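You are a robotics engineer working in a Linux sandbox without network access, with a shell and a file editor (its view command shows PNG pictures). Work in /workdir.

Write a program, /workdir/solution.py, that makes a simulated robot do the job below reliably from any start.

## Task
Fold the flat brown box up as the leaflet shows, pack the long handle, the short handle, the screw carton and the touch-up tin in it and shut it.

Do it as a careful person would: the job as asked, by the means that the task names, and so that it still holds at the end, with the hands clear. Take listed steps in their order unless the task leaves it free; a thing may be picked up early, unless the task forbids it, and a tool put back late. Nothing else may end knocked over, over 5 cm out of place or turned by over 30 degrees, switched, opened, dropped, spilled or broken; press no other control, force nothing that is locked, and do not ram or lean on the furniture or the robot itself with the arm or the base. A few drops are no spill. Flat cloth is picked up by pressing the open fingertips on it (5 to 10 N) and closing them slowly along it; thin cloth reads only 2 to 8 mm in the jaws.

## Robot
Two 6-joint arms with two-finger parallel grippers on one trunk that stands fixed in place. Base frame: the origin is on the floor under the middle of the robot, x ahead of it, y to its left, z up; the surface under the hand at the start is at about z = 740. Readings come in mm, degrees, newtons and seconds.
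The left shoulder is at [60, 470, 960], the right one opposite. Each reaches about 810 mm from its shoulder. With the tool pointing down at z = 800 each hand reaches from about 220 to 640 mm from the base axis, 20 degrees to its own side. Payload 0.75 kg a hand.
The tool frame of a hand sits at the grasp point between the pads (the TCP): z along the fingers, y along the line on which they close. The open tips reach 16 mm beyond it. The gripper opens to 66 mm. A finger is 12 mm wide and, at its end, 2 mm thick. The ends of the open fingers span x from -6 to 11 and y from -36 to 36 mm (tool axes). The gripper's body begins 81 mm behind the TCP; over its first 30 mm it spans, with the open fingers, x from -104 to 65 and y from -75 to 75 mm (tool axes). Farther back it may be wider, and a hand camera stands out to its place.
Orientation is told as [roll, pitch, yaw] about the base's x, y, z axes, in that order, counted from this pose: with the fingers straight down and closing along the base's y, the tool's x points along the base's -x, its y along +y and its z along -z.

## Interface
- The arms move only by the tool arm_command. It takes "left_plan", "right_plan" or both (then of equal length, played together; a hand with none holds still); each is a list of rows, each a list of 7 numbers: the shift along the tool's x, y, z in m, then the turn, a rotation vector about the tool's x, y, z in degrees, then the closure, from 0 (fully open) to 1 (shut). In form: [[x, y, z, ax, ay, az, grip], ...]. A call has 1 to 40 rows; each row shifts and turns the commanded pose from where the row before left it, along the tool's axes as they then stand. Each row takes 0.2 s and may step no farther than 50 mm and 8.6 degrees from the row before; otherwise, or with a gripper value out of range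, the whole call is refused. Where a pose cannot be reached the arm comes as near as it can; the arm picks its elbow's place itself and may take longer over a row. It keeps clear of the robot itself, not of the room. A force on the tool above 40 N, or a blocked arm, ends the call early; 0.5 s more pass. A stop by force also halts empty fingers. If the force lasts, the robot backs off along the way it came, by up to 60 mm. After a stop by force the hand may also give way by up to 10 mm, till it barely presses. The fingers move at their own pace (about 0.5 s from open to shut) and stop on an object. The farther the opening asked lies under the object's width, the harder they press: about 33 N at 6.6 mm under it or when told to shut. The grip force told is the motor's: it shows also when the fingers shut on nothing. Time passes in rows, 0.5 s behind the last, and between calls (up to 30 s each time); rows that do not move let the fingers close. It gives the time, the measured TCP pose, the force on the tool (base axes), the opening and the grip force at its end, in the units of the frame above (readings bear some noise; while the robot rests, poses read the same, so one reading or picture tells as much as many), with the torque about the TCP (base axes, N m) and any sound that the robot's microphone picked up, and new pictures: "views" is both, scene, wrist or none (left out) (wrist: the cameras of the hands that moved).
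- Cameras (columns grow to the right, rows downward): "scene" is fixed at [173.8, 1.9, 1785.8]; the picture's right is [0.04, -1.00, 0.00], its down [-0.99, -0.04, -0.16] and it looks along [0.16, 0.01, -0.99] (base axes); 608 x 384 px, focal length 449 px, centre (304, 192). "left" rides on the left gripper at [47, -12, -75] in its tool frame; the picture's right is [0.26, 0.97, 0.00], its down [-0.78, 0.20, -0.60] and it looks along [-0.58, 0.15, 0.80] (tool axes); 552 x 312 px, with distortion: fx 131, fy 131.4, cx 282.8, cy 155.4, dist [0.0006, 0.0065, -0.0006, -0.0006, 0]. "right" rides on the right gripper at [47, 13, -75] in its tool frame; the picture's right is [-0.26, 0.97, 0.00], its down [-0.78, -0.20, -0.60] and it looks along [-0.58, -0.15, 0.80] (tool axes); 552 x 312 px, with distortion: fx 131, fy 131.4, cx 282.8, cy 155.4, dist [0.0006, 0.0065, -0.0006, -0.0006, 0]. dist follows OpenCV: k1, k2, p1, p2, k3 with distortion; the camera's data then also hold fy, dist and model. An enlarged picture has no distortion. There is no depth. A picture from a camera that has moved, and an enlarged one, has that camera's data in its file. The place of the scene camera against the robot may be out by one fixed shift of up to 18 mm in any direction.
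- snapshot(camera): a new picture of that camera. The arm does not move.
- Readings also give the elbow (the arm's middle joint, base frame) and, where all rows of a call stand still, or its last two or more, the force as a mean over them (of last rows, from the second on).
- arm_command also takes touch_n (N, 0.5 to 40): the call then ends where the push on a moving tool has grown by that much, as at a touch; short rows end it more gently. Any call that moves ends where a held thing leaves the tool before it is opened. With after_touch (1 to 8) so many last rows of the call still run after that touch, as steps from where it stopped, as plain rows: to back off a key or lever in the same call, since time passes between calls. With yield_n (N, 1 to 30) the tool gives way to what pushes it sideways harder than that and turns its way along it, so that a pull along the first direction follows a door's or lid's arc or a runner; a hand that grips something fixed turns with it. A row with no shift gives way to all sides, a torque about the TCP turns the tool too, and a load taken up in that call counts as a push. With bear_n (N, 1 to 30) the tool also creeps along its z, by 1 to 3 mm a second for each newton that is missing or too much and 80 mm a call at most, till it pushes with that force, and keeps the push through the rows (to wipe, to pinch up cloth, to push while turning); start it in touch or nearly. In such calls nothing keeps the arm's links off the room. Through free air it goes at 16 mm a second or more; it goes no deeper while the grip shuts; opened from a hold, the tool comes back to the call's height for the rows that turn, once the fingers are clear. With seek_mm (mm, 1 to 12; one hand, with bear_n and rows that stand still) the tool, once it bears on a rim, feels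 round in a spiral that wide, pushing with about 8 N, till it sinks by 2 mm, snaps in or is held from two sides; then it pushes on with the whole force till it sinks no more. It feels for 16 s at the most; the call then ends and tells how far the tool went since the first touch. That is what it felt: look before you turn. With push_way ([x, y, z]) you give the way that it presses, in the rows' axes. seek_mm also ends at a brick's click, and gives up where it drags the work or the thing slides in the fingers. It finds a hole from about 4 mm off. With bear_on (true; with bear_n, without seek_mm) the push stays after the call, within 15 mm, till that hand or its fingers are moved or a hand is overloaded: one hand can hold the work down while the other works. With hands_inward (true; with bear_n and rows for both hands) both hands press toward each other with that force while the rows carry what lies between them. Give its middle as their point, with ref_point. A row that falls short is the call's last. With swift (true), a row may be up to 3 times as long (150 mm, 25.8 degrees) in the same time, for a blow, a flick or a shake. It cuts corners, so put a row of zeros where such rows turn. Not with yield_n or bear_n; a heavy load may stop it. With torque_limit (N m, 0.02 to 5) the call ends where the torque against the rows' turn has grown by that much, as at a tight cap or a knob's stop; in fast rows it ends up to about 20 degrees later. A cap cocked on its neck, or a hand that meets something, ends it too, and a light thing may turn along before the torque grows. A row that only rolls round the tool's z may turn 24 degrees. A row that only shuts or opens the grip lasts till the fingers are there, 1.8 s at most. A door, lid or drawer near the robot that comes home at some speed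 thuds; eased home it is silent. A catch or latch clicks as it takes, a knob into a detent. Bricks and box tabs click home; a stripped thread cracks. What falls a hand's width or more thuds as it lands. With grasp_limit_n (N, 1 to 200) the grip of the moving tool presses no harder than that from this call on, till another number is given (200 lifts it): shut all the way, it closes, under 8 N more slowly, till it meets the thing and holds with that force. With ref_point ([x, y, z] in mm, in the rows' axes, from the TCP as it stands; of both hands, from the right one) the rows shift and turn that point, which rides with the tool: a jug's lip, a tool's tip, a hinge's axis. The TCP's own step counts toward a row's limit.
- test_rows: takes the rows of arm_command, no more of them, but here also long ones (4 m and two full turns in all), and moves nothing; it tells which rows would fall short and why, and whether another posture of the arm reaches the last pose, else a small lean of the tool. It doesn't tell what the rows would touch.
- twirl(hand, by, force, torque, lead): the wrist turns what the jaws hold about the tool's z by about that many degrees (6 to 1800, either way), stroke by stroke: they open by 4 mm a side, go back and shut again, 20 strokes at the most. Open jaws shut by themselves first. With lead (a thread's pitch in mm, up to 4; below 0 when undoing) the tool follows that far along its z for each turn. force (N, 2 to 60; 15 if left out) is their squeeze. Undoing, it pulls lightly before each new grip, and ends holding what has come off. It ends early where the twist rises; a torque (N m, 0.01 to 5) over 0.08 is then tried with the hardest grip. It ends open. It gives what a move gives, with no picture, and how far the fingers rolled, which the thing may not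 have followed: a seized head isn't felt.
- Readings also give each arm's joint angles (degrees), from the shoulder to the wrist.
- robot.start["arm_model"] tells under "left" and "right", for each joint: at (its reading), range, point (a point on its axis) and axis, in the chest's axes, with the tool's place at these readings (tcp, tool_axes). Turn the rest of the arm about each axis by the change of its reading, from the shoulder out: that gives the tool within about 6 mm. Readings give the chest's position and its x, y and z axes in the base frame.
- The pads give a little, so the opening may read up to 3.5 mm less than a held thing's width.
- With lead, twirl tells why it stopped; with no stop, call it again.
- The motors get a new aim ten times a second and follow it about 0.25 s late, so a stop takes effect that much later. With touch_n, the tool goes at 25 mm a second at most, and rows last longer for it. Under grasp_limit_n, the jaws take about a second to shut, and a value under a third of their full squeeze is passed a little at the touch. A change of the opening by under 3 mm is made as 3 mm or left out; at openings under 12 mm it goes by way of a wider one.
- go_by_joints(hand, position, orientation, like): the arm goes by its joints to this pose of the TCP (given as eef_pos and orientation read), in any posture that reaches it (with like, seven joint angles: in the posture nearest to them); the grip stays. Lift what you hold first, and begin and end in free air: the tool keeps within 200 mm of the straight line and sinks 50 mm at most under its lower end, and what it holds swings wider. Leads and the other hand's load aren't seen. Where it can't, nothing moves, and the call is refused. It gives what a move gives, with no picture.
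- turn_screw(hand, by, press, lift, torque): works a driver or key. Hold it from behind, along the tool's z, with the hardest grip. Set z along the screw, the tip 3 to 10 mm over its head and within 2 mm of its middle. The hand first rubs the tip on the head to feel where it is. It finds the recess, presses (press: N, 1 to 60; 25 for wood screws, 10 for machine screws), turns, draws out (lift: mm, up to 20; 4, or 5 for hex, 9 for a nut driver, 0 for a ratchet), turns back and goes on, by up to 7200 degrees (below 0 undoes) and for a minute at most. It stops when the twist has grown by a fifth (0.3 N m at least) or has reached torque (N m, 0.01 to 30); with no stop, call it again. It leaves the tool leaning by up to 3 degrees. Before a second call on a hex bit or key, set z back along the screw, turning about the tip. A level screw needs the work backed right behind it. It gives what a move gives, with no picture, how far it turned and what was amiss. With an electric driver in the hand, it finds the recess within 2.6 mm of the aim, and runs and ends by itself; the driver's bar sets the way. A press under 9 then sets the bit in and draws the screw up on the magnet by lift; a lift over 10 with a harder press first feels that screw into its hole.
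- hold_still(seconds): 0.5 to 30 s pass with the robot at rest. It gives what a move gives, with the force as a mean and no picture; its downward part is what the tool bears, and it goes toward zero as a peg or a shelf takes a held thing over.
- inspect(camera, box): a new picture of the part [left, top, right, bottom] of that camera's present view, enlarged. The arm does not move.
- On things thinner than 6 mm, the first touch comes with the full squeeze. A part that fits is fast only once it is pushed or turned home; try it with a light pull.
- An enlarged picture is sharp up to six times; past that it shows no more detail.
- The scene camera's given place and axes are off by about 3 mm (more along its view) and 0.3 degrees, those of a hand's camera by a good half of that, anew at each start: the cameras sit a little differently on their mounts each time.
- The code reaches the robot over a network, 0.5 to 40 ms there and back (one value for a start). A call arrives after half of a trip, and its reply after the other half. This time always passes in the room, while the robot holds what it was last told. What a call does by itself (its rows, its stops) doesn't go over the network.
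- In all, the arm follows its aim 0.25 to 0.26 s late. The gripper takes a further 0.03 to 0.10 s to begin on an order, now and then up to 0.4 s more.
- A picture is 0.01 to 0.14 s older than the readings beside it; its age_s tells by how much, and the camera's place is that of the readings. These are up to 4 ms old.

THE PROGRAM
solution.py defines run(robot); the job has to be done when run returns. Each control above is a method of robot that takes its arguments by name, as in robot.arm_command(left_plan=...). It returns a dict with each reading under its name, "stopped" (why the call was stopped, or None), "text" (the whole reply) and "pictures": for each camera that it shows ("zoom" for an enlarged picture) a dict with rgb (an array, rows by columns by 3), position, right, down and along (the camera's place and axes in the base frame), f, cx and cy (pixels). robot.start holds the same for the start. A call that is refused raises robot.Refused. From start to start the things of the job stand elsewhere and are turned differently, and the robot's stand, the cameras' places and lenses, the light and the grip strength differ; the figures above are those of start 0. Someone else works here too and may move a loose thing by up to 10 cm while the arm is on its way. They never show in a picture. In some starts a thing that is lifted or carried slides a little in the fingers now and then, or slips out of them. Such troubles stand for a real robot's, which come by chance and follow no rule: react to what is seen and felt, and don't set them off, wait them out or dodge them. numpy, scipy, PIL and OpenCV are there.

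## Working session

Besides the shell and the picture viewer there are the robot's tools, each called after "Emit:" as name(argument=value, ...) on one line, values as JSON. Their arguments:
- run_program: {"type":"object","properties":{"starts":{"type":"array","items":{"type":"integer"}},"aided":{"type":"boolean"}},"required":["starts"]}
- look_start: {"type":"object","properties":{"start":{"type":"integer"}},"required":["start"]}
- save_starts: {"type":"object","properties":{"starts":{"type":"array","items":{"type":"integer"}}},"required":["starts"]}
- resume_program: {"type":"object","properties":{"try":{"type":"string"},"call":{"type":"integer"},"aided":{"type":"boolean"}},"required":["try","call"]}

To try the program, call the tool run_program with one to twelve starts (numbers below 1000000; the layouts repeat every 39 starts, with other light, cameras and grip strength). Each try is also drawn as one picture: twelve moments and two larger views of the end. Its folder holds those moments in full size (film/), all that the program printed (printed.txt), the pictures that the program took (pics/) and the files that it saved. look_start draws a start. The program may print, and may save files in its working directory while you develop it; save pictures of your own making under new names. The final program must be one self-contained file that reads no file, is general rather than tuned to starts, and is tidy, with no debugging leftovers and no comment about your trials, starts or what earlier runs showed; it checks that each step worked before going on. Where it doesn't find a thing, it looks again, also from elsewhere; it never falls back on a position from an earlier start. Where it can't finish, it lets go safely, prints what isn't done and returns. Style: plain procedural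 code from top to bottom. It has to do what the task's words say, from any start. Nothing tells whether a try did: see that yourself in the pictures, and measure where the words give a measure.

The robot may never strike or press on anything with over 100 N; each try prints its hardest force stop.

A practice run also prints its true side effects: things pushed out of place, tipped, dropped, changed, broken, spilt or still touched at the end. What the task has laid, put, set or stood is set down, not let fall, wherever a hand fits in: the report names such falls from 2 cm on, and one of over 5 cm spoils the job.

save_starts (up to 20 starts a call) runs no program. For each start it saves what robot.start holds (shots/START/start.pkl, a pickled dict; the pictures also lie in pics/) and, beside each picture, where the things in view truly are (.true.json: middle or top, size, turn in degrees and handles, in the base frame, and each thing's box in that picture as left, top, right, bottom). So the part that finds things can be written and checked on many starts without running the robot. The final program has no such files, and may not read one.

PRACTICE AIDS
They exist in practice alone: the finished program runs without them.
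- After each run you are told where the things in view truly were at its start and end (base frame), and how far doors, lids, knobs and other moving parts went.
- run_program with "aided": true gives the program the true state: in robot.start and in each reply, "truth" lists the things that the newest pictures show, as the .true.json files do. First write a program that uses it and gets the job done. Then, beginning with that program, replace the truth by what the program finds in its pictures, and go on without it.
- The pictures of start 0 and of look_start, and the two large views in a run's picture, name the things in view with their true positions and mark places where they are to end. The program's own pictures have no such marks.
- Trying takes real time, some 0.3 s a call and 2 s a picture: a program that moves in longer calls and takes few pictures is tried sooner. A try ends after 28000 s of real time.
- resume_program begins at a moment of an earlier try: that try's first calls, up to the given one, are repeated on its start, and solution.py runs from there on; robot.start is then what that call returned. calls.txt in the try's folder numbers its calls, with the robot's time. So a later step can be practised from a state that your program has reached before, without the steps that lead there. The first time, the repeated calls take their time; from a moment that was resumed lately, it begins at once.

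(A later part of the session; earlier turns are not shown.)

```bash
cd /workdir && ls; ls src dev | head -100; cat dev/check.py
```

```text
__pycache__
dev
fallback_086.py
fallback_090.py
fallback_095.py
fallback_098.py
fallback_099.py
fallback_102.py
fallback_107.py
fallback_118b.py
fallback_120.py
fallback_124.py
fallback_126.py
pics
runs
shots
solution.py
src
src_ctx10
src_ctx11
src_ctx12
src_ctx13
src_ctx14
src_ctx15
src_ctx16
src_ctx17
src_ctx18
src_ctx7
src_ctx8
src_ctx9
start0
dev:
__pycache__
baremont.py
blankall.py
blankre.py
boxre.py
boxvar.log
boxvar.pkl
boxvar.py
boxvar1.pkl
boxvar_show.py
brief.sh
build.sh
c3031.png
cal1.py
cal2.py
calfeas.py
calre.py
check.py
crowd.png
crowdre.py
dry.py
dry2.py
dryall.sh
e1.py
e15.py
e16.py
e17.py
e18.py
e2.py
ed.py
edge.py
edge2.py
end120.png
end124.png
end126.png
exp.sh
extremes.pkl
extremes.py
fr.py
fr2.py
fr3.py
harness.py
headmont.py
hueref.pkl
hueref.py
hueref2.py
inside.py
kin.py
kp.py
last.sh
latchre.py
leaf.py
lib0.py
lookreg.py
main.py
main_118.py
main_old.py
main_v1.py
main_v2.py
model0.py
mont.py
moved.py
packed120.png
packed124.png
packed126.png
partlib.py
partre.py
partreg.pkl
partreg.py
partregshow.py
partscore.py
rect.py
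refit.png
refit.py
reg_old.pkl
reg_v1.pkl
reg_v2.pkl
reg_v3.pkl
reg_v4.pkl
reg_v5.pkl
rl.sh
s2072.py
s255.py
shadowstat.py
showbare.py
showbare2.py
showfit.py
showpart.py
showsurvey.py
single.py
sol.sh
startpose.py
steps.py
sum.py
surre.py
surveyreg.py
surveys.pkl
sw1.txt
sw2.txt
import sys,glob,json,cv2,numpy as np
n=sys.argv[1]; tiles=[]; ends=[]
for d in sorted(glob.glob(f'/workdir/runs/{n}_start*')):
    best=None
    for j in sorted(glob.glob(d+'/pics/*zoom*.json'),key=lambda p:int(p.split('/')[-1].split('_')[0])):
        c=json.load(open(j)); p=c.get('position') or c.get('camera',{}).get('position')
        if p and 950<p[2]<1020 and -130<p[1]<20: best=j
    im=cv2.imread(best.replace('.json','.png')); im=cv2.resize(im,(320,260)); im=np.clip(im*(130/im.mean()),0,255).astype(np.uint8)
    cv2.putText(im,d[-4:]+' #'+best.split('/')[-1].split('_')[0],(4,16),0,.5,(0,255,255),2); tiles.append(im)
    f=cv2.imread(d+'/film.png'); e=cv2.resize(f[400:600,960:1280],(400,250)); cv2.putText(e,d[-4:],(340,16),0,.5,(0,255,255),2); ends.append(e)
grid=lambda t,k:np.vstack([np.hstack((t[i:i+k]+[t[0]*0]*k)[:k]) for i in range(0,len(t),k)])
cv2.imwrite(f'/workdir/dev/packed{n}.png',grid(tiles,4)); cv2.imwrite(f'/workdir/dev/end{n}.png',grid(ends,4))
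```

Emit:
run_program(starts=[3045,3046,3047,3048,3049,3050,3051,3052,3053,3054,3055,3056], aided=false)

```text
start 3045: the program ran to its end; ended at 999 s after 409 calls; force stops 0; side effects: none; picture: runs/127_start3045/film.png
truly, at the start (base frame, mm): flat brown box middle [390.0, 8.0, 741.0], turned -2.0 degrees; long handle middle [390.0, -291.0, 748.0], turned 86.0 degrees; flat brown box inside top [390.0, 10.0, 743.0], turned -2.0 degrees; short handle middle [464.0, -269.0, 748.0], turned -97.0 degrees; screw carton middle [571.0, -197.0, 750.0], turned -23.0 degrees; touch-up tin middle [543.0, -325.0, 751.0], turned 74.0 degrees; flat brown box left side middle [264.0, 12.0, 741.0], turned to 0.0 degrees (shut 90.0, open 0.0); flat brown box left back ear middle [268.0, 127.0, 741.0], turned to 0.0 degrees (shut 90.0, open 0.0); flat brown box left front ear middle [260.0, -105.0, 741.0], turned to -0.0 degrees (shut 90.0, open 0.0); flat brown box back wall middle [393.0, 124.0, 741.0], turned to -0.0 degrees (shut 90.0, open 0.0); flat brown box front wall middle [386.0, -108.0, 741.0], turned to -0.0 degrees (shut 90.0, open 0.0); flat brown box wall top middle [385.0, -135.0, 741.0], turned to -0.0 degrees (shut 90.0, open 0.0); flat brown box inner wall middle [384.0, -162.0, 741.0], turned to 0.0 degrees (shut 90.0, open 0.0); flat brown box left lid wing middle [281.0, 241.0, 741.0], turned to 0.0 degrees (shut 90.0, open 0.0); flat brown box right side middle [515.0, 4.0, 741.0], turned to 0.0 degrees (shut 90.0, open 0.0); flat brown box lid middle [397.0, 234.0, 741.0], turned to 0.0 degrees (shut 90.0, open 0.0)
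truly, at the end (base frame, mm): flat brown box middle [391.0, -51.0, 741.0], turned -1.0 degrees; flat brown box inside top [391.0, -50.0, 743.0], turned -1.0 degrees; short handle middle [360.0, -53.0, 751.0], turned -1.0 degrees; flat brown box wall top middle [390.0, -140.0, 790.0], turned to 85.9 degrees (shut 90.0, open 0.0); flat brown box front wall middle [390.0, -143.0, 766.0], turned to 89.4 degrees (shut 90.0, open 0.0); flat brown box lid flap middle [390.0, -132.0, 768.0], turned to 87.3 degrees (shut 90.0, open 0.0); flat brown box inner wall middle [390.0, -136.0, 766.0], turned to 93.2 degrees (shut 90.0, open 0.0); flat brown box lid middle [391.0, -45.0, 789.0], turned to 92.5 degrees (shut 90.0, open 0.0); flat brown box right lid wing middle [485.0, -49.0, 770.0], turned to 98.0 degrees (shut 90.0, open 0.0); flat brown box left lid wing middle [295.0, -47.0, 770.0], turned to 92.9 degrees (shut 90.0, open 0.0); flat brown box right side middle [493.0, -53.0, 766.0], turned to 89.6 degrees (shut 90.0, open 0.0); flat brown box left side middle [290.0, -50.0, 766.0], turned to 91.5 degrees (shut 90.0, open 0.0); flat brown box back wall middle [392.0, 41.0, 766.0], turned to 87.9 degrees (shut 90.0, open 0.0); flat brown box left back ear middle [318.0, 35.0, 765.0], turned to 95.3 degrees (shut 90.0, open 0.0); flat brown box right back ear middle [467.0, 34.0, 766.0], turned to 93.9 degrees (shut 90.0, open 0.0); leaflet middle [741.0, -51.0, 873.0], turned -92.0 degrees
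truly, parts that move: flat brown box left side turns from 90 (shut) to 0 (open) degrees: 0 at the start, 0 to 148.8 on the way, 91.5 at the end; flat brown box left back ear turns from 90 (shut) to 0 (open) degrees: 0 at the start, -28.6 to 172 on the way, 95.3 at the end; flat brown box left front ear turns from 90 (shut) to 0 (open) degrees: -0 at the start, -28.4 to 157.1 on the way, 89.6 at the end; flat brown box back wall turns from 90 (shut) to 0 (open) degrees: -0 at the start, -3.9 to 90.7 on the way, 87.9 at the end; flat brown box front wall turns from 90 (shut) to 0 (open) degrees: -0 at the start, -0 to 90.6 on the way, 89.4 at the end; flat brown box wall top turns from 90 (shut) to 0 (open) degrees: -0 at the start, -0 to 96.4 on the way, 85.9 at the end; flat brown box inner wall turns from 90 (shut) to 0 (open) degrees: 0 at the start, 0 to 109.9 on the way, 93.2 at the end; flat brown box left lid wing turns from 90 (shut) to 0 (open) degrees: 0 at the start, 0 to 172 on the way, 92.9 at the end
The box is folded, packed and shut.

start 3046: the program ran to its end; ended at 1073 s after 447 calls; force stops 0; side effects: none; picture: runs/127_start3046/film.png
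truly, at the start (base frame, mm): flat brown box middle [359.0, 159.0, 741.0], turned -4.0 degrees; long handle middle [402.0, -208.0, 748.0], turned -148.0 degrees; flat brown box inside top [359.0, 160.0, 743.0], turned -4.0 degrees; short handle middle [524.0, -124.0, 748.0], turned 98.0 degrees; screw carton middle [255.0, -253.0, 750.0], turned 111.0 degrees; touch-up tin middle [391.0, -83.0, 751.0], turned -168.0 degrees; flat brown box left front ear middle [226.0, 50.0, 741.0], turned to -0.0 degrees (shut 90.0, open 0.0); flat brown box front wall middle [351.0, 43.0, 741.0], turned to -0.0 degrees (shut 90.0, open 0.0); flat brown box wall top middle [349.0, 16.0, 741.0], turned to -0.0 degrees (shut 90.0, open 0.0); flat brown box left side middle [233.0, 167.0, 741.0], turned to 0.0 degrees (shut 90.0, open 0.0); flat brown box inner wall middle [347.0, -11.0, 741.0], turned to 0.0 degrees (shut 90.0, open 0.0); flat brown box right front ear middle [476.0, 33.0, 741.0], turned to -0.0 degrees (shut 90.0, open 0.0); flat brown box left back ear middle [241.0, 282.0, 741.0], turned to 0.0 degrees (shut 90.0, open 0.0); flat brown box back wall middle [366.0, 274.0, 741.0], turned to -0.0 degrees (shut 90.0, open 0.0); flat brown box right side middle [484.0, 150.0, 741.0], turned to 0.0 degrees (shut 90.0, open 0.0); flat brown box right back ear middle [492.0, 265.0, 741.0], turned to 0.0 degrees (shut 90.0, open 0.0)
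truly, at the end (base frame, mm): flat brown box middle [393.0, -60.0, 741.0], turned -3.0 degrees; flat brown box inside top [393.0, -58.0, 743.0], turned -3.0 degrees; flat brown box wall top middle [388.0, -148.0, 790.0], turned to 82.9 degrees (shut 90.0, open 0.0); flat brown box front wall middle [388.0, -152.0, 766.0], turned to 89.4 degrees (shut 90.0, open 0.0); flat brown box inner wall middle [389.0, -144.0, 767.0], turned to 96.1 degrees (shut 90.0, open 0.0); flat brown box lid flap middle [389.0, -140.0, 768.0], turned to 87.3 degrees (shut 90.0, open 0.0); flat brown box lid middle [393.0, -53.0, 789.0], turned to 92.5 degrees (shut 90.0, open 0.0); flat brown box right lid wing middle [487.0, -61.0, 770.0], turned to 98.0 degrees (shut 90.0, open 0.0); flat brown box right side middle [494.0, -65.0, 766.0], turned to 89.6 degrees (shut 90.0, open 0.0); flat brown box left lid wing middle [298.0, -51.0, 770.0], turned to 94.5 degrees (shut 90.0, open 0.0); flat brown box left side middle [292.0, -55.0, 766.0], turned to 91.5 degrees (shut 90.0, open 0.0); leaflet middle [652.0, 184.0, 873.0], turned -90.0 degrees; flat brown box back wall middle [398.0, 32.0, 766.0], turned to 88.0 degrees (shut 90.0, open 0.0); flat brown box left back ear middle [324.0, 29.0, 765.0], turned to 96.0 degrees (shut 90.0, open 0.0); flat brown box right back ear middle [472.0, 22.0, 766.0], turned to 94.2 degrees (shut 90.0, open 0.0); packed carton middle [765.0, -352.0, 890.0], turned -95.0 degrees
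truly, parts that move: flat brown box left front ear turns from 90 (shut) to 0 (open) degrees: -0 at the start, -25.3 to 154.9 on the way, 89.6 at the end; flat brown box front wall turns from 90 (shut) to 0 (open) degrees: -0 at the start, -0 to 90.6 on the way, 89.4 at the end; flat brown box wall top turns from 90 (shut) to 0 (open) degrees: -0 at the start, -0 to 87.7 on the way, 82.9 at the end; flat brown box left side turns from 90 (shut) to 0 (open) degrees: 0 at the start, 0 to 147.4 on the way, 91.5 at the end; flat brown box inner wall turns from 90 (shut) to 0 (open) degrees: 0 at the start, 0 to 111.6 on the way, 96.1 at the end; flat brown box right front ear turns from 90 (shut) to 0 (open) degrees: -0 at the start, -17.8 to 149.7 on the way, 89.6 at the end; flat brown box left back ear turns from 90 (shut) to 0 (open) degrees: 0 at the start, -25.5 to 172 on the way, 96 at the end; flat brown box back wall turns from 90 (shut) to 0 (open) degrees: -0 at the start, -1.1 to 90.7 on the way, 88 at the end
The box is folded, packed and shut.

start 3047: the program ran to its end; ended at 1105 s after 451 calls; force stops 0; side effects: none; picture: runs/127_start3047/film.png
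truly, at the start (base frame, mm): flat brown box middle [387.0, 150.0, 741.0], turned -11.0 degrees; long handle middle [363.0, -80.0, 748.0], turned 174.0 degrees; flat brown box inside top [388.0, 152.0, 743.0], turned -11.0 degrees; short handle middle [400.0, -178.0, 748.0], turned -88.0 degrees; screw carton middle [573.0, -2.0, 750.0], turned -25.0 degrees; touch-up tin middle [546.0, -143.0, 751.0], turned 180.0 degrees; flat brown box back wall middle [409.0, 264.0, 741.0], turned to -0.0 degrees (shut 90.0, open 0.0); flat brown box front wall middle [366.0, 37.0, 741.0], turned to -0.0 degrees (shut 90.0, open 0.0); flat brown box left side middle [264.0, 174.0, 741.0], turned to 0.0 degrees (shut 90.0, open 0.0); flat brown box right side middle [511.0, 127.0, 741.0], turned to 0.0 degrees (shut 90.0, open 0.0); flat brown box wall top middle [361.0, 10.0, 741.0], turned to -0.0 degrees (shut 90.0, open 0.0); flat brown box left back ear middle [285.0, 287.0, 741.0], turned to 0.0 degrees (shut 90.0, open 0.0); flat brown box right back ear middle [532.0, 241.0, 741.0], turned to 0.0 degrees (shut 90.0, open 0.0); flat brown box left front ear middle [242.0, 58.0, 741.0], turned to -0.0 degrees (shut 90.0, open 0.0); flat brown box inner wall middle [356.0, -17.0, 741.0], turned to 0.0 degrees (shut 90.0, open 0.0); flat brown box right front ear middle [489.0, 12.0, 741.0], turned to -0.0 degrees (shut 90.0, open 0.0)
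truly, at the end (base frame, mm): flat brown box middle [390.0, -61.0, 741.0], turned -2.0 degrees; flat brown box inside top [390.0, -60.0, 743.0], turned -2.0 degrees; short handle middle [359.0, -59.0, 751.0], turned -2.0 degrees; flat brown box wall top middle [387.0, -150.0, 790.0], turned to 87.4 degrees (shut 90.0, open 0.0); flat brown box front wall middle [387.0, -153.0, 766.0], turned to 89.4 degrees (shut 90.0, open 0.0); flat brown box lid flap middle [387.0, -142.0, 770.0], turned to 87.8 degrees (shut 90.0, open 0.0); flat brown box inner wall middle [387.0, -146.0, 766.0], turned to 91.8 degrees (shut 90.0, open 0.0); flat brown box lid middle [391.0, -55.0, 790.0], turned to 92.0 degrees (shut 90.0, open 0.0); flat brown box right lid wing middle [485.0, -61.0, 771.0], turned to 97.9 degrees (shut 90.0, open 0.0); flat brown box left lid wing middle [294.0, -55.0, 771.0], turned to 93.1 degrees (shut 90.0, open 0.0); flat brown box right side middle [492.0, -65.0, 766.0], turned to 89.6 degrees (shut 90.0, open 0.0); flat brown box left side middle [290.0, -58.0, 766.0], turned to 91.5 degrees (shut 90.0, open 0.0); flat brown box back wall middle [394.0, 31.0, 766.0], turned to 88.0 degrees (shut 90.0, open 0.0); flat brown box left back ear middle [319.0, 26.0, 765.0], turned to 96.6 degrees (shut 90.0, open 0.0); flat brown box right back ear middle [468.0, 22.0, 766.0], turned to 94.8 degrees (shut 90.0, open 0.0); packed carton middle [815.0, -302.0, 890.0], turned -95.0 degrees
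truly, parts that move: flat brown box back wall turns from 90 (shut) to 0 (open) degrees: -0 at the start, -3.6 to 90.8 on the way, 88 at the end; flat brown box front wall turns from 90 (shut) to 0 (open) degrees: -0 at the start, -0 to 90.6 on the way, 89.4 at the end; flat brown box left side turns from 90 (shut) to 0 (open) degrees: 0 at the start, 0 to 148.1 on the way, 91.5 at the end; flat brown box right side turns from 90 (shut) to 0 (open) degrees: 0 at the start, 0 to 145.9 on the way, 89.6 at the end; flat brown box wall top turns from 90 (shut) to 0 (open) degrees: -0 at the start, -0 to 97.5 on the way, 87.4 at the end; flat brown box left back ear turns from 90 (shut) to 0 (open) degrees: 0 at the start, -27.2 to 172 on the way, 96.6 at the end; flat brown box right back ear turns from 90 (shut) to 0 (open) degrees: 0 at the start, -21.5 to 172 on the way, 94.8 at the end; flat brown box left front ear turns from 90 (shut) to 0 (open) degrees: -0 at the start, -26.9 to 159.1 on the way, 89.6 at the end
The box is folded, packed and shut.

start 3048: the program ran to its end; ended at 975 s after 409 calls; force stops 0; side effects: none; picture: runs/127_start3048/film.png
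truly, at the start (base frame, mm): flat brown box middle [332.0, 63.0, 741.0], turned 15.0 degrees; long handle middle [454.0, -336.0, 748.0], turned -175.0 degrees; flat brown box inside top [332.0, 64.0, 743.0], turned 15.0 degrees; short handle middle [312.0, -359.0, 748.0], turned 129.0 degrees; screw carton middle [452.0, -228.0, 750.0], turned 65.0 degrees; touch-up tin middle [385.0, -239.0, 751.0], turned 27.0 degrees; flat brown box left side middle [211.0, 30.0, 741.0], turned to 0.0 degrees (shut 90.0, open 0.0); flat brown box front wall middle [362.0, -49.0, 741.0], turned to -0.0 degrees (shut 90.0, open 0.0); flat brown box left front ear middle [242.0, -83.0, 741.0], turned to -0.0 degrees (shut 90.0, open 0.0); flat brown box inner wall middle [377.0, -101.0, 741.0], turned to -0.0 degrees (shut 90.0, open 0.0); flat brown box wall top middle [370.0, -75.0, 741.0], turned to -0.0 degrees (shut 90.0, open 0.0); flat brown box back wall middle [302.0, 175.0, 741.0], turned to -0.0 degrees (shut 90.0, open 0.0); flat brown box left back ear middle [181.0, 141.0, 741.0], turned to 0.0 degrees (shut 90.0, open 0.0); flat brown box right side middle [453.0, 96.0, 741.0], turned to 0.0 degrees (shut 90.0, open 0.0); flat brown box right front ear middle [484.0, -18.0, 741.0], turned to -0.0 degrees (shut 90.0, open 0.0); flat brown box right back ear middle [423.0, 207.0, 741.0], turned to 0.0 degrees (shut 90.0, open 0.0)
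truly, at the end (base frame, mm): flat brown box middle [397.0, -52.0, 741.0], turned -4.0 degrees; flat brown box inside top [397.0, -50.0, 743.0], turned -4.0 degrees; screw carton middle [371.0, -97.0, 753.0], turned 175.0 degrees; flat brown box wall top middle [390.0, -140.0, 790.0], turned to 82.8 degrees (shut 90.0, open 0.0); flat brown box front wall middle [390.0, -144.0, 766.0], turned to 89.5 degrees (shut 90.0, open 0.0); flat brown box inner wall middle [390.0, -137.0, 767.0], turned to 96.2 degrees (shut 90.0, open 0.0); flat brown box lid flap middle [390.0, -132.0, 768.0], turned to 87.4 degrees (shut 90.0, open 0.0); flat brown box lid middle [397.0, -45.0, 789.0], turned to 92.4 degrees (shut 90.0, open 0.0); flat brown box right lid wing middle [491.0, -56.0, 770.0], turned to 97.6 degrees (shut 90.0, open 0.0); flat brown box right side middle [498.0, -60.0, 766.0], turned to 89.6 degrees (shut 90.0, open 0.0); flat brown box left lid wing middle [301.0, -41.0, 770.0], turned to 92.8 degrees (shut 90.0, open 0.0); flat brown box left side middle [296.0, -44.0, 766.0], turned to 91.6 degrees (shut 90.0, open 0.0); flat brown box back wall middle [403.0, 40.0, 766.0], turned to 88.0 degrees (shut 90.0, open 0.0); flat brown box left back ear middle [329.0, 39.0, 765.0], turned to 96.3 degrees (shut 90.0, open 0.0); flat brown box right back ear middle [478.0, 28.0, 766.0], turned to 94.6 degrees (shut 90.0, open 0.0); leaflet middle [738.0, 118.0, 873.0], turned -92.0 degrees
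truly, parts that move: flat brown box left side turns from 90 (shut) to 0 (open) degrees: 0 at the start, 0 to 148.4 on the way, 91.6 at the end; flat brown box front wall turns from 90 (shut) to 0 (open) degrees: -0 at the start, -0 to 90.6 on the way, 89.5 at the end; flat brown box left front ear turns from 90 (shut) to 0 (open) degrees: -0 at the start, -27.6 to 159.1 on the way, 89.6 at the end; flat brown box inner wall turns from 90 (shut) to 0 (open) degrees: -0 at the start, -0 to 110.9 on the way, 96.2 at the end; flat brown box wall top turns from 90 (shut) to 0 (open) degrees: -0 at the start, -0 to 86 on the way, 82.8 at the end; flat brown box back wall turns from 90 (shut) to 0 (open) degrees: -0 at the start, -1.4 to 90.7 on the way, 88 at the end; flat brown box left back ear turns from 90 (shut) to 0 (open) degrees: 0 at the start, -27.8 to 172 on the way, 96.3 at the end; flat brown box right side turns from 90 (shut) to 0 (open) degrees: 0 at the start, 0 to 145.7 on the way, 89.6 at the end
The box is folded, packed and shut.

start 3049: the program ran to its end; ended at 1103 s after 459 calls; force stops 0; side effects: none; picture: runs/127_start3049/film.png
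truly, at the start (base frame, mm): flat brown box middle [451.0, 159.0, 741.0], turned 31.0 degrees; long handle middle [353.0, -78.0, 748.0], turned 16.0 degrees; flat brown box inside top [450.0, 160.0, 743.0], turned 31.0 degrees; short handle middle [385.0, -224.0, 748.0], turned -72.0 degrees; screw carton middle [520.0, -193.0, 750.0], turned -7.0 degrees; touch-up tin middle [473.0, -95.0, 751.0], turned -73.0 degrees; flat brown box left side middle [343.0, 94.0, 741.0], turned to 0.0 degrees (shut 90.0, open 0.0); flat brown box left back ear middle [284.0, 192.0, 741.0], turned to 0.0 degrees (shut 90.0, open 0.0); flat brown box left front ear middle [404.0, -7.0, 741.0], turned to -0.0 degrees (shut 90.0, open 0.0); flat brown box back wall middle [391.0, 258.0, 741.0], turned to -0.0 degrees (shut 90.0, open 0.0); flat brown box front wall middle [511.0, 60.0, 741.0], turned to -0.0 degrees (shut 90.0, open 0.0); flat brown box wall top middle [525.0, 36.0, 741.0], turned to -0.0 degrees (shut 90.0, open 0.0); flat brown box inner wall middle [539.0, 13.0, 741.0], turned to 0.0 degrees (shut 90.0, open 0.0); flat brown box left lid wing middle [233.0, 295.0, 741.0], turned to 0.0 degrees (shut 90.0, open 0.0); flat brown box right side middle [558.0, 224.0, 741.0], turned to 0.0 degrees (shut 90.0, open 0.0); flat brown box lid middle [334.0, 352.0, 741.0], turned to 0.0 degrees (shut 90.0, open 0.0)
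truly, at the end (base frame, mm): flat brown box middle [393.0, -62.0, 741.0], turned -2.0 degrees; flat brown box inside top [393.0, -60.0, 743.0], turned -2.0 degrees; flat brown box wall top middle [390.0, -150.0, 790.0], turned to 82.2 degrees (shut 90.0, open 0.0); flat brown box front wall middle [390.0, -153.0, 766.0], turned to 89.5 degrees (shut 90.0, open 0.0); flat brown box lid flap middle [390.0, -142.0, 769.0], turned to 87.6 degrees (shut 90.0, open 0.0); flat brown box inner wall middle [390.0, -146.0, 767.0], turned to 96.9 degrees (shut 90.0, open 0.0); flat brown box right front ear middle [462.0, -153.0, 766.0], turned to 89.6 degrees (shut 90.0, open 0.0); flat brown box lid middle [393.0, -55.0, 789.0], turned to 92.1 degrees (shut 90.0, open 0.0); flat brown box right lid wing middle [487.0, -62.0, 771.0], turned to 98.6 degrees (shut 90.0, open 0.0); flat brown box left lid wing middle [297.0, -55.0, 770.0], turned to 91.9 degrees (shut 90.0, open 0.0); flat brown box right side middle [495.0, -65.0, 766.0], turned to 89.6 degrees (shut 90.0, open 0.0); flat brown box left side middle [292.0, -58.0, 766.0], turned to 91.5 degrees (shut 90.0, open 0.0); flat brown box back wall middle [397.0, 31.0, 766.0], turned to 88.0 degrees (shut 90.0, open 0.0); flat brown box left back ear middle [322.0, 26.0, 765.0], turned to 96.6 degrees (shut 90.0, open 0.0); flat brown box right back ear middle [471.0, 21.0, 766.0], turned to 94.7 degrees (shut 90.0, open 0.0); leaflet middle [766.0, 284.0, 873.0], turned -83.0 degrees
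truly, parts that move: flat brown box left side turns from 90 (shut) to 0 (open) degrees: 0 at the start, 0 to 148.7 on the way, 91.5 at the end; flat brown box left back ear turns from 90 (shut) to 0 (open) degrees: 0 at the start, -28.2 to 172 on the way, 96.6 at the end; flat brown box left front ear turns from 90 (shut) to 0 (open) degrees: -0 at the start, -28.1 to 158 on the way, 89.6 at the end; flat brown box back wall turns from 90 (shut) to 0 (open) degrees: -0 at the start, -4 to 90.8 on the way, 88 at the end; flat brown box front wall turns from 90 (shut) to 0 (open) degrees: -0 at the start, -0 to 90.6 on the way, 89.5 at the end; flat brown box wall top turns from 90 (shut) to 0 (open) degrees: -0 at the start, -0 to 85.5 on the way, 82.2 at the end; flat brown box inner wall turns from 90 (shut) to 0 (open) degrees: 0 at the start, 0 to 110.8 on the way, 96.9 at the end; flat brown box left lid wing turns from 90 (shut) to 0 (open) degrees: 0 at the start, 0 to 172 on the way, 91.9 at the end
The box is folded, packed and shut.

start 3050: the program ran to its end; ended at 1074 s after 446 calls; force stops 0; side effects: none; picture: runs/127_start3050/film.png
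truly, at the start (base frame, mm): flat brown box middle [405.0, 210.0, 741.0], turned 26.0 degrees; long handle middle [368.0, -108.0, 748.0], turned -139.0 degrees; flat brown box inside top [404.0, 212.0, 743.0], turned 26.0 degrees; short handle middle [391.0, -306.0, 748.0], turned -168.0 degrees; screw carton middle [545.0, -50.0, 750.0], turned 141.0 degrees; touch-up tin middle [659.0, -137.0, 751.0], turned -151.0 degrees; flat brown box left side middle [292.0, 155.0, 741.0], turned to 0.0 degrees (shut 90.0, open 0.0); flat brown box left front ear middle [343.0, 50.0, 741.0], turned to -0.0 degrees (shut 90.0, open 0.0); flat brown box front wall middle [455.0, 106.0, 741.0], turned to -0.0 degrees (shut 90.0, open 0.0); flat brown box wall top middle [467.0, 81.0, 741.0], turned to -0.0 degrees (shut 90.0, open 0.0); flat brown box left back ear middle [241.0, 259.0, 741.0], turned to 0.0 degrees (shut 90.0, open 0.0); flat brown box inner wall middle [479.0, 57.0, 741.0], turned to -0.0 degrees (shut 90.0, open 0.0); flat brown box back wall middle [354.0, 314.0, 741.0], turned to -0.0 degrees (shut 90.0, open 0.0); flat brown box right side middle [518.0, 265.0, 741.0], turned to 0.0 degrees (shut 90.0, open 0.0); flat brown box right front ear middle [569.0, 160.0, 741.0], turned to -0.0 degrees (shut 90.0, open 0.0); flat brown box left lid wing middle [200.0, 366.0, 741.0], turned to 0.0 degrees (shut 90.0, open 0.0)
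truly, at the end (base frame, mm): flat brown box middle [400.0, -58.0, 741.0], turned -4.0 degrees; flat brown box inside top [400.0, -57.0, 743.0], turned -4.0 degrees; touch-up tin middle [450.0, -85.0, 754.0], turned -163.0 degrees; flat brown box wall top middle [393.0, -147.0, 790.0], turned to 86.9 degrees (shut 90.0, open 0.0); flat brown box front wall middle [393.0, -150.0, 766.0], turned to 89.4 degrees (shut 90.0, open 0.0); flat brown box lid flap middle [394.0, -138.0, 769.0], turned to 87.4 degrees (shut 90.0, open 0.0); flat brown box inner wall middle [394.0, -143.0, 766.0], turned to 92.2 degrees (shut 90.0, open 0.0); flat brown box right front ear middle [466.0, -151.0, 766.0], turned to 89.6 degrees (shut 90.0, open 0.0); flat brown box lid middle [400.0, -52.0, 789.0], turned to 92.4 degrees (shut 90.0, open 0.0); flat brown box right lid wing middle [494.0, -61.0, 770.0], turned to 98.0 degrees (shut 90.0, open 0.0); flat brown box right side middle [501.0, -65.0, 766.0], turned to 89.6 degrees (shut 90.0, open 0.0); flat brown box left lid wing middle [304.0, -48.0, 770.0], turned to 93.4 degrees (shut 90.0, open 0.0); flat brown box left side middle [299.0, -51.0, 766.0], turned to 91.5 degrees (shut 90.0, open 0.0); flat brown box back wall middle [406.0, 34.0, 766.0], turned to 88.0 degrees (shut 90.0, open 0.0); flat brown box left back ear middle [332.0, 32.0, 765.0], turned to 95.8 degrees (shut 90.0, open 0.0); flat brown box right back ear middle [480.0, 23.0, 766.0], turned to 94.3 degrees (shut 90.0, open 0.0)
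truly, parts that move: flat brown box left side turns from 90 (shut) to 0 (open) degrees: 0 at the start, 0 to 147.8 on the way, 91.5 at the end; flat brown box left front ear turns from 90 (shut) to 0 (open) degrees: -0 at the start, -26.3 to 157.4 on the way, 89.6 at the end; flat brown box front wall turns from 90 (shut) to 0 (open) degrees: -0 at the start, -0 to 90.6 on the way, 89.4 at the end; flat brown box wall top turns from 90 (shut) to 0 (open) degrees: -0 at the start, -0 to 98.4 on the way, 86.9 at the end; flat brown box left back ear turns from 90 (shut) to 0 (open) degrees: 0 at the start, -26.6 to 172 on the way, 95.8 at the end; flat brown box inner wall turns from 90 (shut) to 0 (open) degrees: -0 at the start, -0 to 110 on the way, 92.2 at the end; flat brown box back wall turns from 90 (shut) to 0 (open) degrees: -0 at the start, -5.2 to 90.7 on the way, 88 at the end; flat brown box right side turns from 90 (shut) to 0 (open) degrees: 0 at the start, 0 to 144.9 on the way, 89.6 at the end
The box is folded, packed and shut.

start 3051: the program ran to its end; ended at 1178 s after 478 calls; force stops 0; side effects: none; picture: runs/127_start3051/film.png
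truly, at the start (base frame, mm): flat brown box middle [471.0, 275.0, 741.0], turned 35.0 degrees; long handle middle [373.0, -47.0, 748.0], turned -12.0 degrees; flat brown box inside top [470.0, 277.0, 743.0], turned 35.0 degrees; short handle middle [352.0, -220.0, 748.0], turned 117.0 degrees; screw carton middle [547.0, -28.0, 750.0], turned -130.0 degrees; touch-up tin middle [628.0, -207.0, 751.0], turned 72.0 degrees; flat brown box left side middle [369.0, 202.0, 741.0], turned to 0.0 degrees (shut 90.0, open 0.0); flat brown box left front ear middle [437.0, 107.0, 741.0], turned to -0.0 degrees (shut 90.0, open 0.0); flat brown box left back ear middle [302.0, 296.0, 741.0], turned to 0.0 degrees (shut 90.0, open 0.0); flat brown box front wall middle [539.0, 181.0, 741.0], turned to -0.0 degrees (shut 90.0, open 0.0); flat brown box wall top middle [554.0, 159.0, 741.0], turned to -0.0 degrees (shut 90.0, open 0.0); flat brown box back wall middle [404.0, 369.0, 741.0], turned to -0.0 degrees (shut 90.0, open 0.0); flat brown box inner wall middle [570.0, 137.0, 741.0], turned to -0.0 degrees (shut 90.0, open 0.0); flat brown box left lid wing middle [244.0, 395.0, 741.0], turned to 0.0 degrees (shut 90.0, open 0.0); flat brown box lid middle [340.0, 459.0, 741.0], turned to -0.0 degrees (shut 90.0, open 0.0)
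truly, at the end (base frame, mm): flat brown box middle [415.0, -59.0, 741.0], turned -3.0 degrees; flat brown box inside top [415.0, -57.0, 743.0], turned -3.0 degrees; flat brown box wall top middle [410.0, -147.0, 790.0], turned to 85.6 degrees (shut 90.0, open 0.0); flat brown box lid flap middle [411.0, -139.0, 771.0], turned to 88.0 degrees (shut 90.0, open 0.0); flat brown box front wall middle [410.0, -150.0, 766.0], turned to 89.4 degrees (shut 90.0, open 0.0); flat brown box inner wall middle [411.0, -143.0, 766.0], turned to 93.5 degrees (shut 90.0, open 0.0); flat brown box lid middle [415.0, -52.0, 790.0], turned to 91.7 degrees (shut 90.0, open 0.0); flat brown box right lid wing middle [509.0, -60.0, 771.0], turned to 98.2 degrees (shut 90.0, open 0.0); flat brown box left lid wing middle [319.0, -50.0, 771.0], turned to 92.8 degrees (shut 90.0, open 0.0); flat brown box left side middle [314.0, -54.0, 766.0], turned to 91.4 degrees (shut 90.0, open 0.0); flat brown box right side middle [516.0, -64.0, 766.0], turned to 89.6 degrees (shut 90.0, open 0.0); flat brown box back wall middle [420.0, 34.0, 766.0], turned to 87.9 degrees (shut 90.0, open 0.0); flat brown box left back ear middle [345.0, 30.0, 765.0], turned to 95.7 degrees (shut 90.0, open 0.0); flat brown box right back ear middle [494.0, 24.0, 766.0], turned to 94.2 degrees (shut 90.0, open 0.0); leaflet middle [801.0, 247.0, 873.0], turned -81.0 degrees
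truly, parts that move: flat brown box left side turns from 90 (shut) to 0 (open) degrees: 0 at the start, 0 to 148.3 on the way, 91.4 at the end; flat brown box left front ear turns from 90 (shut) to 0 (open) degrees: -0 at the start, -27.4 to 158 on the way, 89.6 at the end; flat brown box left back ear turns from 90 (shut) to 0 (open) degrees: 0 at the start, -27.7 to 172 on the way, 95.7 at the end; flat brown box front wall turns from 90 (shut) to 0 (open) degrees: -0 at the start, -0 to 90.6 on the way, 89.4 at the end; flat brown box wall top turns from 90 (shut) to 0 (open) degrees: -0 at the start, -0 to 97.2 on the way, 85.6 at the end; flat brown box back wall turns from 90 (shut) to 0 (open) degrees: -0 at the start, -5.3 to 90.7 on the way, 87.9 at the end; flat brown box inner wall turns from 90 (shut) to 0 (open) degrees: -0 at the start, -0 to 109.6 on the way, 93.5 at the end; flat brown box left lid wing turns from 90 (shut) to 0 (open) degrees: 0 at the start, 0 to 172 on the way, 92.8 at the end
Moving the short handle: the jaws did not close on the short handle
The box is folded, packed and shut.

start 3052: the program ran to its end; ended at 1168 s after 500 calls; force stops 0; side effects: none; picture: runs/127_start3052/film.png
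truly, at the start (base frame, mm): flat brown box middle [279.0, 131.0, 741.0], turned -20.0 degrees; long handle middle [227.0, -133.0, 748.0], turned 15.0 degrees; flat brown box inside top [279.0, 132.0, 743.0], turned -20.0 degrees; short handle middle [375.0, -159.0, 748.0], turned 99.0 degrees; screw carton middle [520.0, -169.0, 750.0], turned -21.0 degrees; touch-up tin middle [371.0, -315.0, 751.0], turned 135.0 degrees; flat brown box front wall middle [239.0, 22.0, 741.0], turned to -0.0 degrees (shut 90.0, open 0.0); flat brown box wall top middle [229.0, -3.0, 741.0], turned to -0.0 degrees (shut 90.0, open 0.0); flat brown box right front ear middle [356.0, -23.0, 741.0], turned to -0.0 degrees (shut 90.0, open 0.0); flat brown box inner wall middle [220.0, -29.0, 741.0], turned to 0.0 degrees (shut 90.0, open 0.0); packed carton middle [715.0, -352.0, 890.0], turned -95.0 degrees; flat brown box right side middle [397.0, 87.0, 741.0], turned to 0.0 degrees (shut 90.0, open 0.0); flat brown box left side middle [161.0, 174.0, 741.0], turned to 0.0 degrees (shut 90.0, open 0.0); flat brown box back wall middle [319.0, 239.0, 741.0], turned to -0.0 degrees (shut 90.0, open 0.0); flat brown box right back ear middle [436.0, 196.0, 741.0], turned to 0.0 degrees (shut 90.0, open 0.0); packed carton middle [715.0, -360.0, 790.0], turned -86.0 degrees
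truly, at the end (base frame, mm): flat brown box middle [386.0, -59.0, 741.0], turned -1.0 degrees; flat brown box inside top [386.0, -58.0, 743.0], turned -1.0 degrees; flat brown box wall top middle [385.0, -148.0, 790.0], turned to 85.3 degrees (shut 90.0, open 0.0); flat brown box lid flap middle [385.0, -140.0, 770.0], turned to 87.8 degrees (shut 90.0, open 0.0); flat brown box front wall middle [385.0, -151.0, 766.0], turned to 89.4 degrees (shut 90.0, open 0.0); flat brown box inner wall middle [385.0, -144.0, 766.0], turned to 93.8 degrees (shut 90.0, open 0.0); flat brown box lid middle [386.0, -53.0, 790.0], turned to 91.9 degrees (shut 90.0, open 0.0); flat brown box right lid wing middle [480.0, -57.0, 771.0], turned to 97.6 degrees (shut 90.0, open 0.0); flat brown box left lid wing middle [290.0, -55.0, 771.0], turned to 93.2 degrees (shut 90.0, open 0.0); flat brown box left side middle [285.0, -58.0, 766.0], turned to 91.5 degrees (shut 90.0, open 0.0); flat brown box right side middle [487.0, -61.0, 766.0], turned to 89.6 degrees (shut 90.0, open 0.0); leaflet middle [632.0, 128.0, 873.0], turned -90.0 degrees; flat brown box back wall middle [387.0, 33.0, 766.0], turned to 87.9 degrees (shut 90.0, open 0.0); flat brown box right back ear middle [461.0, 26.0, 766.0], turned to 93.6 degrees (shut 90.0, open 0.0); flat brown box left back ear middle [313.0, 27.0, 765.0], turned to 95.8 degrees (shut 90.0, open 0.0); packed carton middle [715.0, -352.0, 890.0], turned -95.0 degrees
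truly, parts that move: flat brown box front wall turns from 90 (shut) to 0 (open) degrees: -0 at the start, -0 to 90.6 on the way, 89.4 at the end; flat brown box wall top turns from 90 (shut) to 0 (open) degrees: -0 at the start, -0 to 97.8 on the way, 85.3 at the end; flat brown box right front ear turns from 90 (shut) to 0 (open) degrees: -0 at the start, -18.1 to 148.9 on the way, 89.6 at the end; flat brown box inner wall turns from 90 (shut) to 0 (open) degrees: 0 at the start, 0 to 110.3 on the way, 93.8 at the end; flat brown box right side turns from 90 (shut) to 0 (open) degrees: 0 at the start, 0 to 144.7 on the way, 89.6 at the end; flat brown box left side turns from 90 (shut) to 0 (open) degrees: 0 at the start, 0 to 149.2 on the way, 91.5 at the end; flat brown box back wall turns from 90 (shut) to 0 (open) degrees: -0 at the start, -1.5 to 90.7 on the way, 87.9 at the end; flat brown box right back ear turns from 90 (shut) to 0 (open) degrees: 0 at the start, -18.4 to 172 on the way, 93.6 at the end
Moving the long handle: stopped in row 3 (right hand): the held thing left the tool; the commanded pose is now the measured one
The box is folded, packed and shut.

start 3053: the program ran to its end; ended at 1058 s after 425 calls; force stops 0; side effects: none; picture: runs/127_start3053/film.png
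truly, at the start (base frame, mm): flat brown box middle [447.0, 151.0, 741.0], turned -12.0 degrees; long handle middle [404.0, -164.0, 748.0], turned -57.0 degrees; flat brown box inside top [447.0, 152.0, 743.0], turned -12.0 degrees; short handle middle [523.0, -286.0, 748.0], turned -79.0 degrees; screw carton middle [547.0, -118.0, 750.0], turned -30.0 degrees; touch-up tin middle [406.0, -336.0, 751.0], turned -86.0 degrees; flat brown box left front ear middle [300.0, 62.0, 741.0], turned to -0.0 degrees (shut 90.0, open 0.0); flat brown box left side middle [324.0, 177.0, 741.0], turned to 0.0 degrees (shut 90.0, open 0.0); flat brown box front wall middle [423.0, 37.0, 741.0], turned to -0.0 degrees (shut 90.0, open 0.0); flat brown box wall top middle [417.0, 11.0, 741.0], turned to -0.0 degrees (shut 90.0, open 0.0); flat brown box inner wall middle [411.0, -16.0, 741.0], turned to 0.0 degrees (shut 90.0, open 0.0); flat brown box left back ear middle [349.0, 290.0, 741.0], turned to 0.0 degrees (shut 90.0, open 0.0); flat brown box back wall middle [471.0, 264.0, 741.0], turned to -0.0 degrees (shut 90.0, open 0.0); flat brown box right front ear middle [545.0, 9.0, 741.0], turned to -0.0 degrees (shut 90.0, open 0.0); flat brown box right side middle [570.0, 124.0, 741.0], turned to 0.0 degrees (shut 90.0, open 0.0)
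truly, at the end (base frame, mm): flat brown box middle [396.0, -65.0, 741.0], turned -1.0 degrees; long handle middle [397.0, -12.0, 751.0], turned 179.0 degrees; flat brown box inside top [396.0, -63.0, 743.0], turned -1.0 degrees; flat brown box wall top middle [395.0, -153.0, 790.0], turned to 86.6 degrees (shut 90.0, open 0.0); flat brown box front wall middle [395.0, -157.0, 766.0], turned to 89.4 degrees (shut 90.0, open 0.0); flat brown box inner wall middle [395.0, -149.0, 766.0], turned to 92.5 degrees (shut 90.0, open 0.0); flat brown box lid flap middle [395.0, -145.0, 768.0], turned to 87.2 degrees (shut 90.0, open 0.0); flat brown box right front ear middle [467.0, -154.0, 766.0], turned to 89.6 degrees (shut 90.0, open 0.0); flat brown box lid middle [396.0, -58.0, 789.0], turned to 92.6 degrees (shut 90.0, open 0.0); flat brown box right lid wing middle [491.0, -63.0, 770.0], turned to 97.4 degrees (shut 90.0, open 0.0); flat brown box left lid wing middle [300.0, -60.0, 770.0], turned to 92.9 degrees (shut 90.0, open 0.0); flat brown box right side middle [498.0, -66.0, 766.0], turned to 89.7 degrees (shut 90.0, open 0.0); flat brown box left side middle [295.0, -63.0, 766.0], turned to 91.5 degrees (shut 90.0, open 0.0); flat brown box back wall middle [398.0, 28.0, 766.0], turned to 88.0 degrees (shut 90.0, open 0.0); flat brown box left back ear middle [324.0, 22.0, 765.0], turned to 96.2 degrees (shut 90.0, open 0.0); flat brown box right back ear middle [472.0, 20.0, 766.0], turned to 94.5 degrees (shut 90.0, open 0.0)
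truly, parts that move: flat brown box left front ear turns from 90 (shut) to 0 (open) degrees: -0 at the start, -25.1 to 160.5 on the way, 89.6 at the end; flat brown box left side turns from 90 (shut) to 0 (open) degrees: 0 at the start, 0 to 147.2 on the way, 91.5 at the end; flat brown box front wall turns from 90 (shut) to 0 (open) degrees: -0 at the start, -0 to 90.6 on the way, 89.4 at the end; flat brown box wall top turns from 90 (shut) to 0 (open) degrees: -0 at the start, -0 to 97.7 on the way, 86.6 at the end; flat brown box inner wall turns from 90 (shut) to 0 (open) degrees: 0 at the start, 0 to 110 on the way, 92.5 at the end; flat brown box left back ear turns from 90 (shut) to 0 (open) degrees: 0 at the start, -25.4 to 172 on the way, 96.2 at the end; flat brown box back wall turns from 90 (shut) to 0 (open) degrees: -0 at the start, -5.3 to 90.8 on the way, 88 at the end; flat brown box right front ear turns from 90 (shut) to 0 (open) degrees: -0 at the start, -17.9 to 147.7 on the way, 89.6 at the end
The box is folded, packed and shut.

start 3054: the program ran to its end; ended at 1012 s after 418 calls; force stops 0; side effects: none; picture: runs/127_start3054/film.png
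truly, at the start (base frame, mm): flat brown box middle [357.0, 78.0, 741.0], turned 32.0 degrees; long handle middle [277.0, -213.0, 748.0], turned -4.0 degrees; flat brown box inside top [356.0, 80.0, 743.0], turned 32.0 degrees; short handle middle [391.0, -339.0, 748.0], turned -123.0 degrees; screw carton middle [396.0, -239.0, 750.0], turned -4.0 degrees; touch-up tin middle [445.0, -438.0, 751.0], turned 127.0 degrees; flat brown box left side middle [250.0, 11.0, 741.0], turned to 0.0 degrees (shut 90.0, open 0.0); flat brown box left front ear middle [313.0, -88.0, 741.0], turned to -0.0 degrees (shut 90.0, open 0.0); flat brown box left back ear middle [189.0, 109.0, 741.0], turned to 0.0 degrees (shut 90.0, open 0.0); flat brown box front wall middle [418.0, -20.0, 741.0], turned to -0.0 degrees (shut 90.0, open 0.0); flat brown box back wall middle [295.0, 176.0, 741.0], turned to -0.0 degrees (shut 90.0, open 0.0); flat brown box wall top middle [433.0, -43.0, 741.0], turned to -0.0 degrees (shut 90.0, open 0.0); flat brown box inner wall middle [447.0, -66.0, 741.0], turned to -0.0 degrees (shut 90.0, open 0.0); flat brown box right side middle [463.0, 145.0, 741.0], turned to 0.0 degrees (shut 90.0, open 0.0); flat brown box left lid wing middle [137.0, 211.0, 741.0], turned to 0.0 degrees (shut 90.0, open 0.0); flat brown box right front ear middle [526.0, 45.0, 741.0], turned to -0.0 degrees (shut 90.0, open 0.0)
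truly, at the end (base frame, mm): flat brown box middle [381.0, -57.0, 741.0], turned -2.0 degrees; flat brown box inside top [381.0, -56.0, 743.0], turned -2.0 degrees; flat brown box wall top middle [377.0, -146.0, 790.0], turned to 83.1 degrees (shut 90.0, open 0.0); flat brown box lid flap middle [377.0, -138.0, 770.0], turned to 88.0 degrees (shut 90.0, open 0.0); flat brown box front wall middle [377.0, -149.0, 766.0], turned to 89.4 degrees (shut 90.0, open 0.0); flat brown box inner wall middle [377.0, -142.0, 767.0], turned to 96.0 degrees (shut 90.0, open 0.0); flat brown box lid middle [381.0, -51.0, 790.0], turned to 91.7 degrees (shut 90.0, open 0.0); flat brown box right lid wing middle [475.0, -58.0, 771.0], turned to 97.4 degrees (shut 90.0, open 0.0); flat brown box right side middle [482.0, -61.0, 766.0], turned to 89.6 degrees (shut 90.0, open 0.0); flat brown box left lid wing middle [285.0, -50.0, 771.0], turned to 92.3 degrees (shut 90.0, open 0.0); flat brown box left side middle [280.0, -53.0, 766.0], turned to 91.6 degrees (shut 90.0, open 0.0); flat brown box back wall middle [384.0, 35.0, 766.0], turned to 88.0 degrees (shut 90.0, open 0.0); flat brown box left back ear middle [310.0, 31.0, 765.0], turned to 96.8 degrees (shut 90.0, open 0.0); flat brown box right back ear middle [459.0, 26.0, 766.0], turned to 94.9 degrees (shut 90.0, open 0.0); leaflet middle [705.0, -37.0, 873.0], turned -106.0 degrees; packed carton middle [765.0, -402.0, 890.0], turned -95.0 degrees
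truly, parts that move: flat brown box left side turns from 90 (shut) to 0 (open) degrees: 0 at the start, 0 to 150.4 on the way, 91.6 at the end; flat brown box left front ear turns from 90 (shut) to 0 (open) degrees: -0 at the start, -34.4 to 162.1 on the way, 89.6 at the end; flat brown box left back ear turns from 90 (shut) to 0 (open) degrees: 0 at the start, -34.8 to 172 on the way, 96.8 at the end; flat brown box front wall turns from 90 (shut) to 0 (open) degrees: -0 at the start, -0 to 90.5 on the way, 89.4 at the end; flat brown box back wall turns from 90 (shut) to 0 (open) degrees: -0 at the start, -2.2 to 90.8 on the way, 88 at the end; flat brown box wall top turns from 90 (shut) to 0 (open) degrees: -0 at the start, -0 to 87.6 on the way, 83.1 at the end; flat brown box inner wall turns from 90 (shut) to 0 (open) degrees: -0 at the start, -0 to 111.2 on the way, 96 at the end; flat brown box right side turns from 90 (shut) to 0 (open) degrees: 0 at the start, 0 to 143.8 on the way, 89.6 at the end
The box is folded, packed and shut.

start 3055: the program ran to its end; ended at 1079 s after 443 calls; force stops 0; side effects: none; picture: runs/127_start3055/film.png
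truly, at the start (base frame, mm): flat brown box middle [319.0, 203.0, 741.0], turned 32.0 degrees; long handle middle [278.0, -63.0, 748.0], turned 15.0 degrees; flat brown box inside top [319.0, 205.0, 743.0], turned 32.0 degrees; short handle middle [230.0, -184.0, 748.0], turned 162.0 degrees; screw carton middle [414.0, -130.0, 750.0], turned 3.0 degrees; touch-up tin middle [430.0, -223.0, 751.0], turned 43.0 degrees; flat brown box front wall middle [381.0, 105.0, 741.0], turned to -0.0 degrees (shut 90.0, open 0.0); flat brown box wall top middle [395.0, 82.0, 741.0], turned to -0.0 degrees (shut 90.0, open 0.0); flat brown box right front ear middle [488.0, 170.0, 741.0], turned to -0.0 degrees (shut 90.0, open 0.0); flat brown box inner wall middle [410.0, 59.0, 741.0], turned to -0.0 degrees (shut 90.0, open 0.0); flat brown box right side middle [426.0, 270.0, 741.0], turned to 0.0 degrees (shut 90.0, open 0.0); flat brown box left front ear middle [275.0, 37.0, 741.0], turned to -0.0 degrees (shut 90.0, open 0.0); flat brown box left side middle [213.0, 137.0, 741.0], turned to 0.0 degrees (shut 90.0, open 0.0); flat brown box back wall middle [258.0, 301.0, 741.0], turned to -0.0 degrees (shut 90.0, open 0.0); flat brown box right back ear middle [365.0, 367.0, 741.0], turned to 0.0 degrees (shut 90.0, open 0.0); leaflet middle [706.0, 142.0, 873.0], turned -88.0 degrees
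truly, at the end (base frame, mm): flat brown box middle [402.0, -66.0, 741.0], turned -3.0 degrees; flat brown box inside top [402.0, -65.0, 743.0], turned -3.0 degrees; flat brown box wall top middle [397.0, -155.0, 790.0], turned to 87.0 degrees (shut 90.0, open 0.0); flat brown box front wall middle [397.0, -158.0, 766.0], turned to 89.4 degrees (shut 90.0, open 0.0); flat brown box lid flap middle [398.0, -147.0, 769.0], turned to 87.6 degrees (shut 90.0, open 0.0); flat brown box inner wall middle [398.0, -151.0, 766.0], turned to 92.1 degrees (shut 90.0, open 0.0); flat brown box lid middle [402.0, -60.0, 789.0], turned to 92.2 degrees (shut 90.0, open 0.0); flat brown box right lid wing middle [496.0, -68.0, 771.0], turned to 98.0 degrees (shut 90.0, open 0.0); flat brown box right side middle [503.0, -72.0, 766.0], turned to 89.6 degrees (shut 90.0, open 0.0); flat brown box left lid wing middle [306.0, -58.0, 770.0], turned to 93.0 degrees (shut 90.0, open 0.0); flat brown box left side middle [301.0, -61.0, 766.0], turned to 91.6 degrees (shut 90.0, open 0.0); packed carton middle [715.0, -252.0, 890.0], turned -95.0 degrees; flat brown box back wall middle [407.0, 26.0, 766.0], turned to 88.0 degrees (shut 90.0, open 0.0); flat brown box left back ear middle [332.0, 23.0, 765.0], turned to 96.3 degrees (shut 90.0, open 0.0); flat brown box right back ear middle [481.0, 16.0, 766.0], turned to 94.6 degrees (shut 90.0, open 0.0); leaflet middle [706.0, 142.0, 873.0], turned -88.0 degrees
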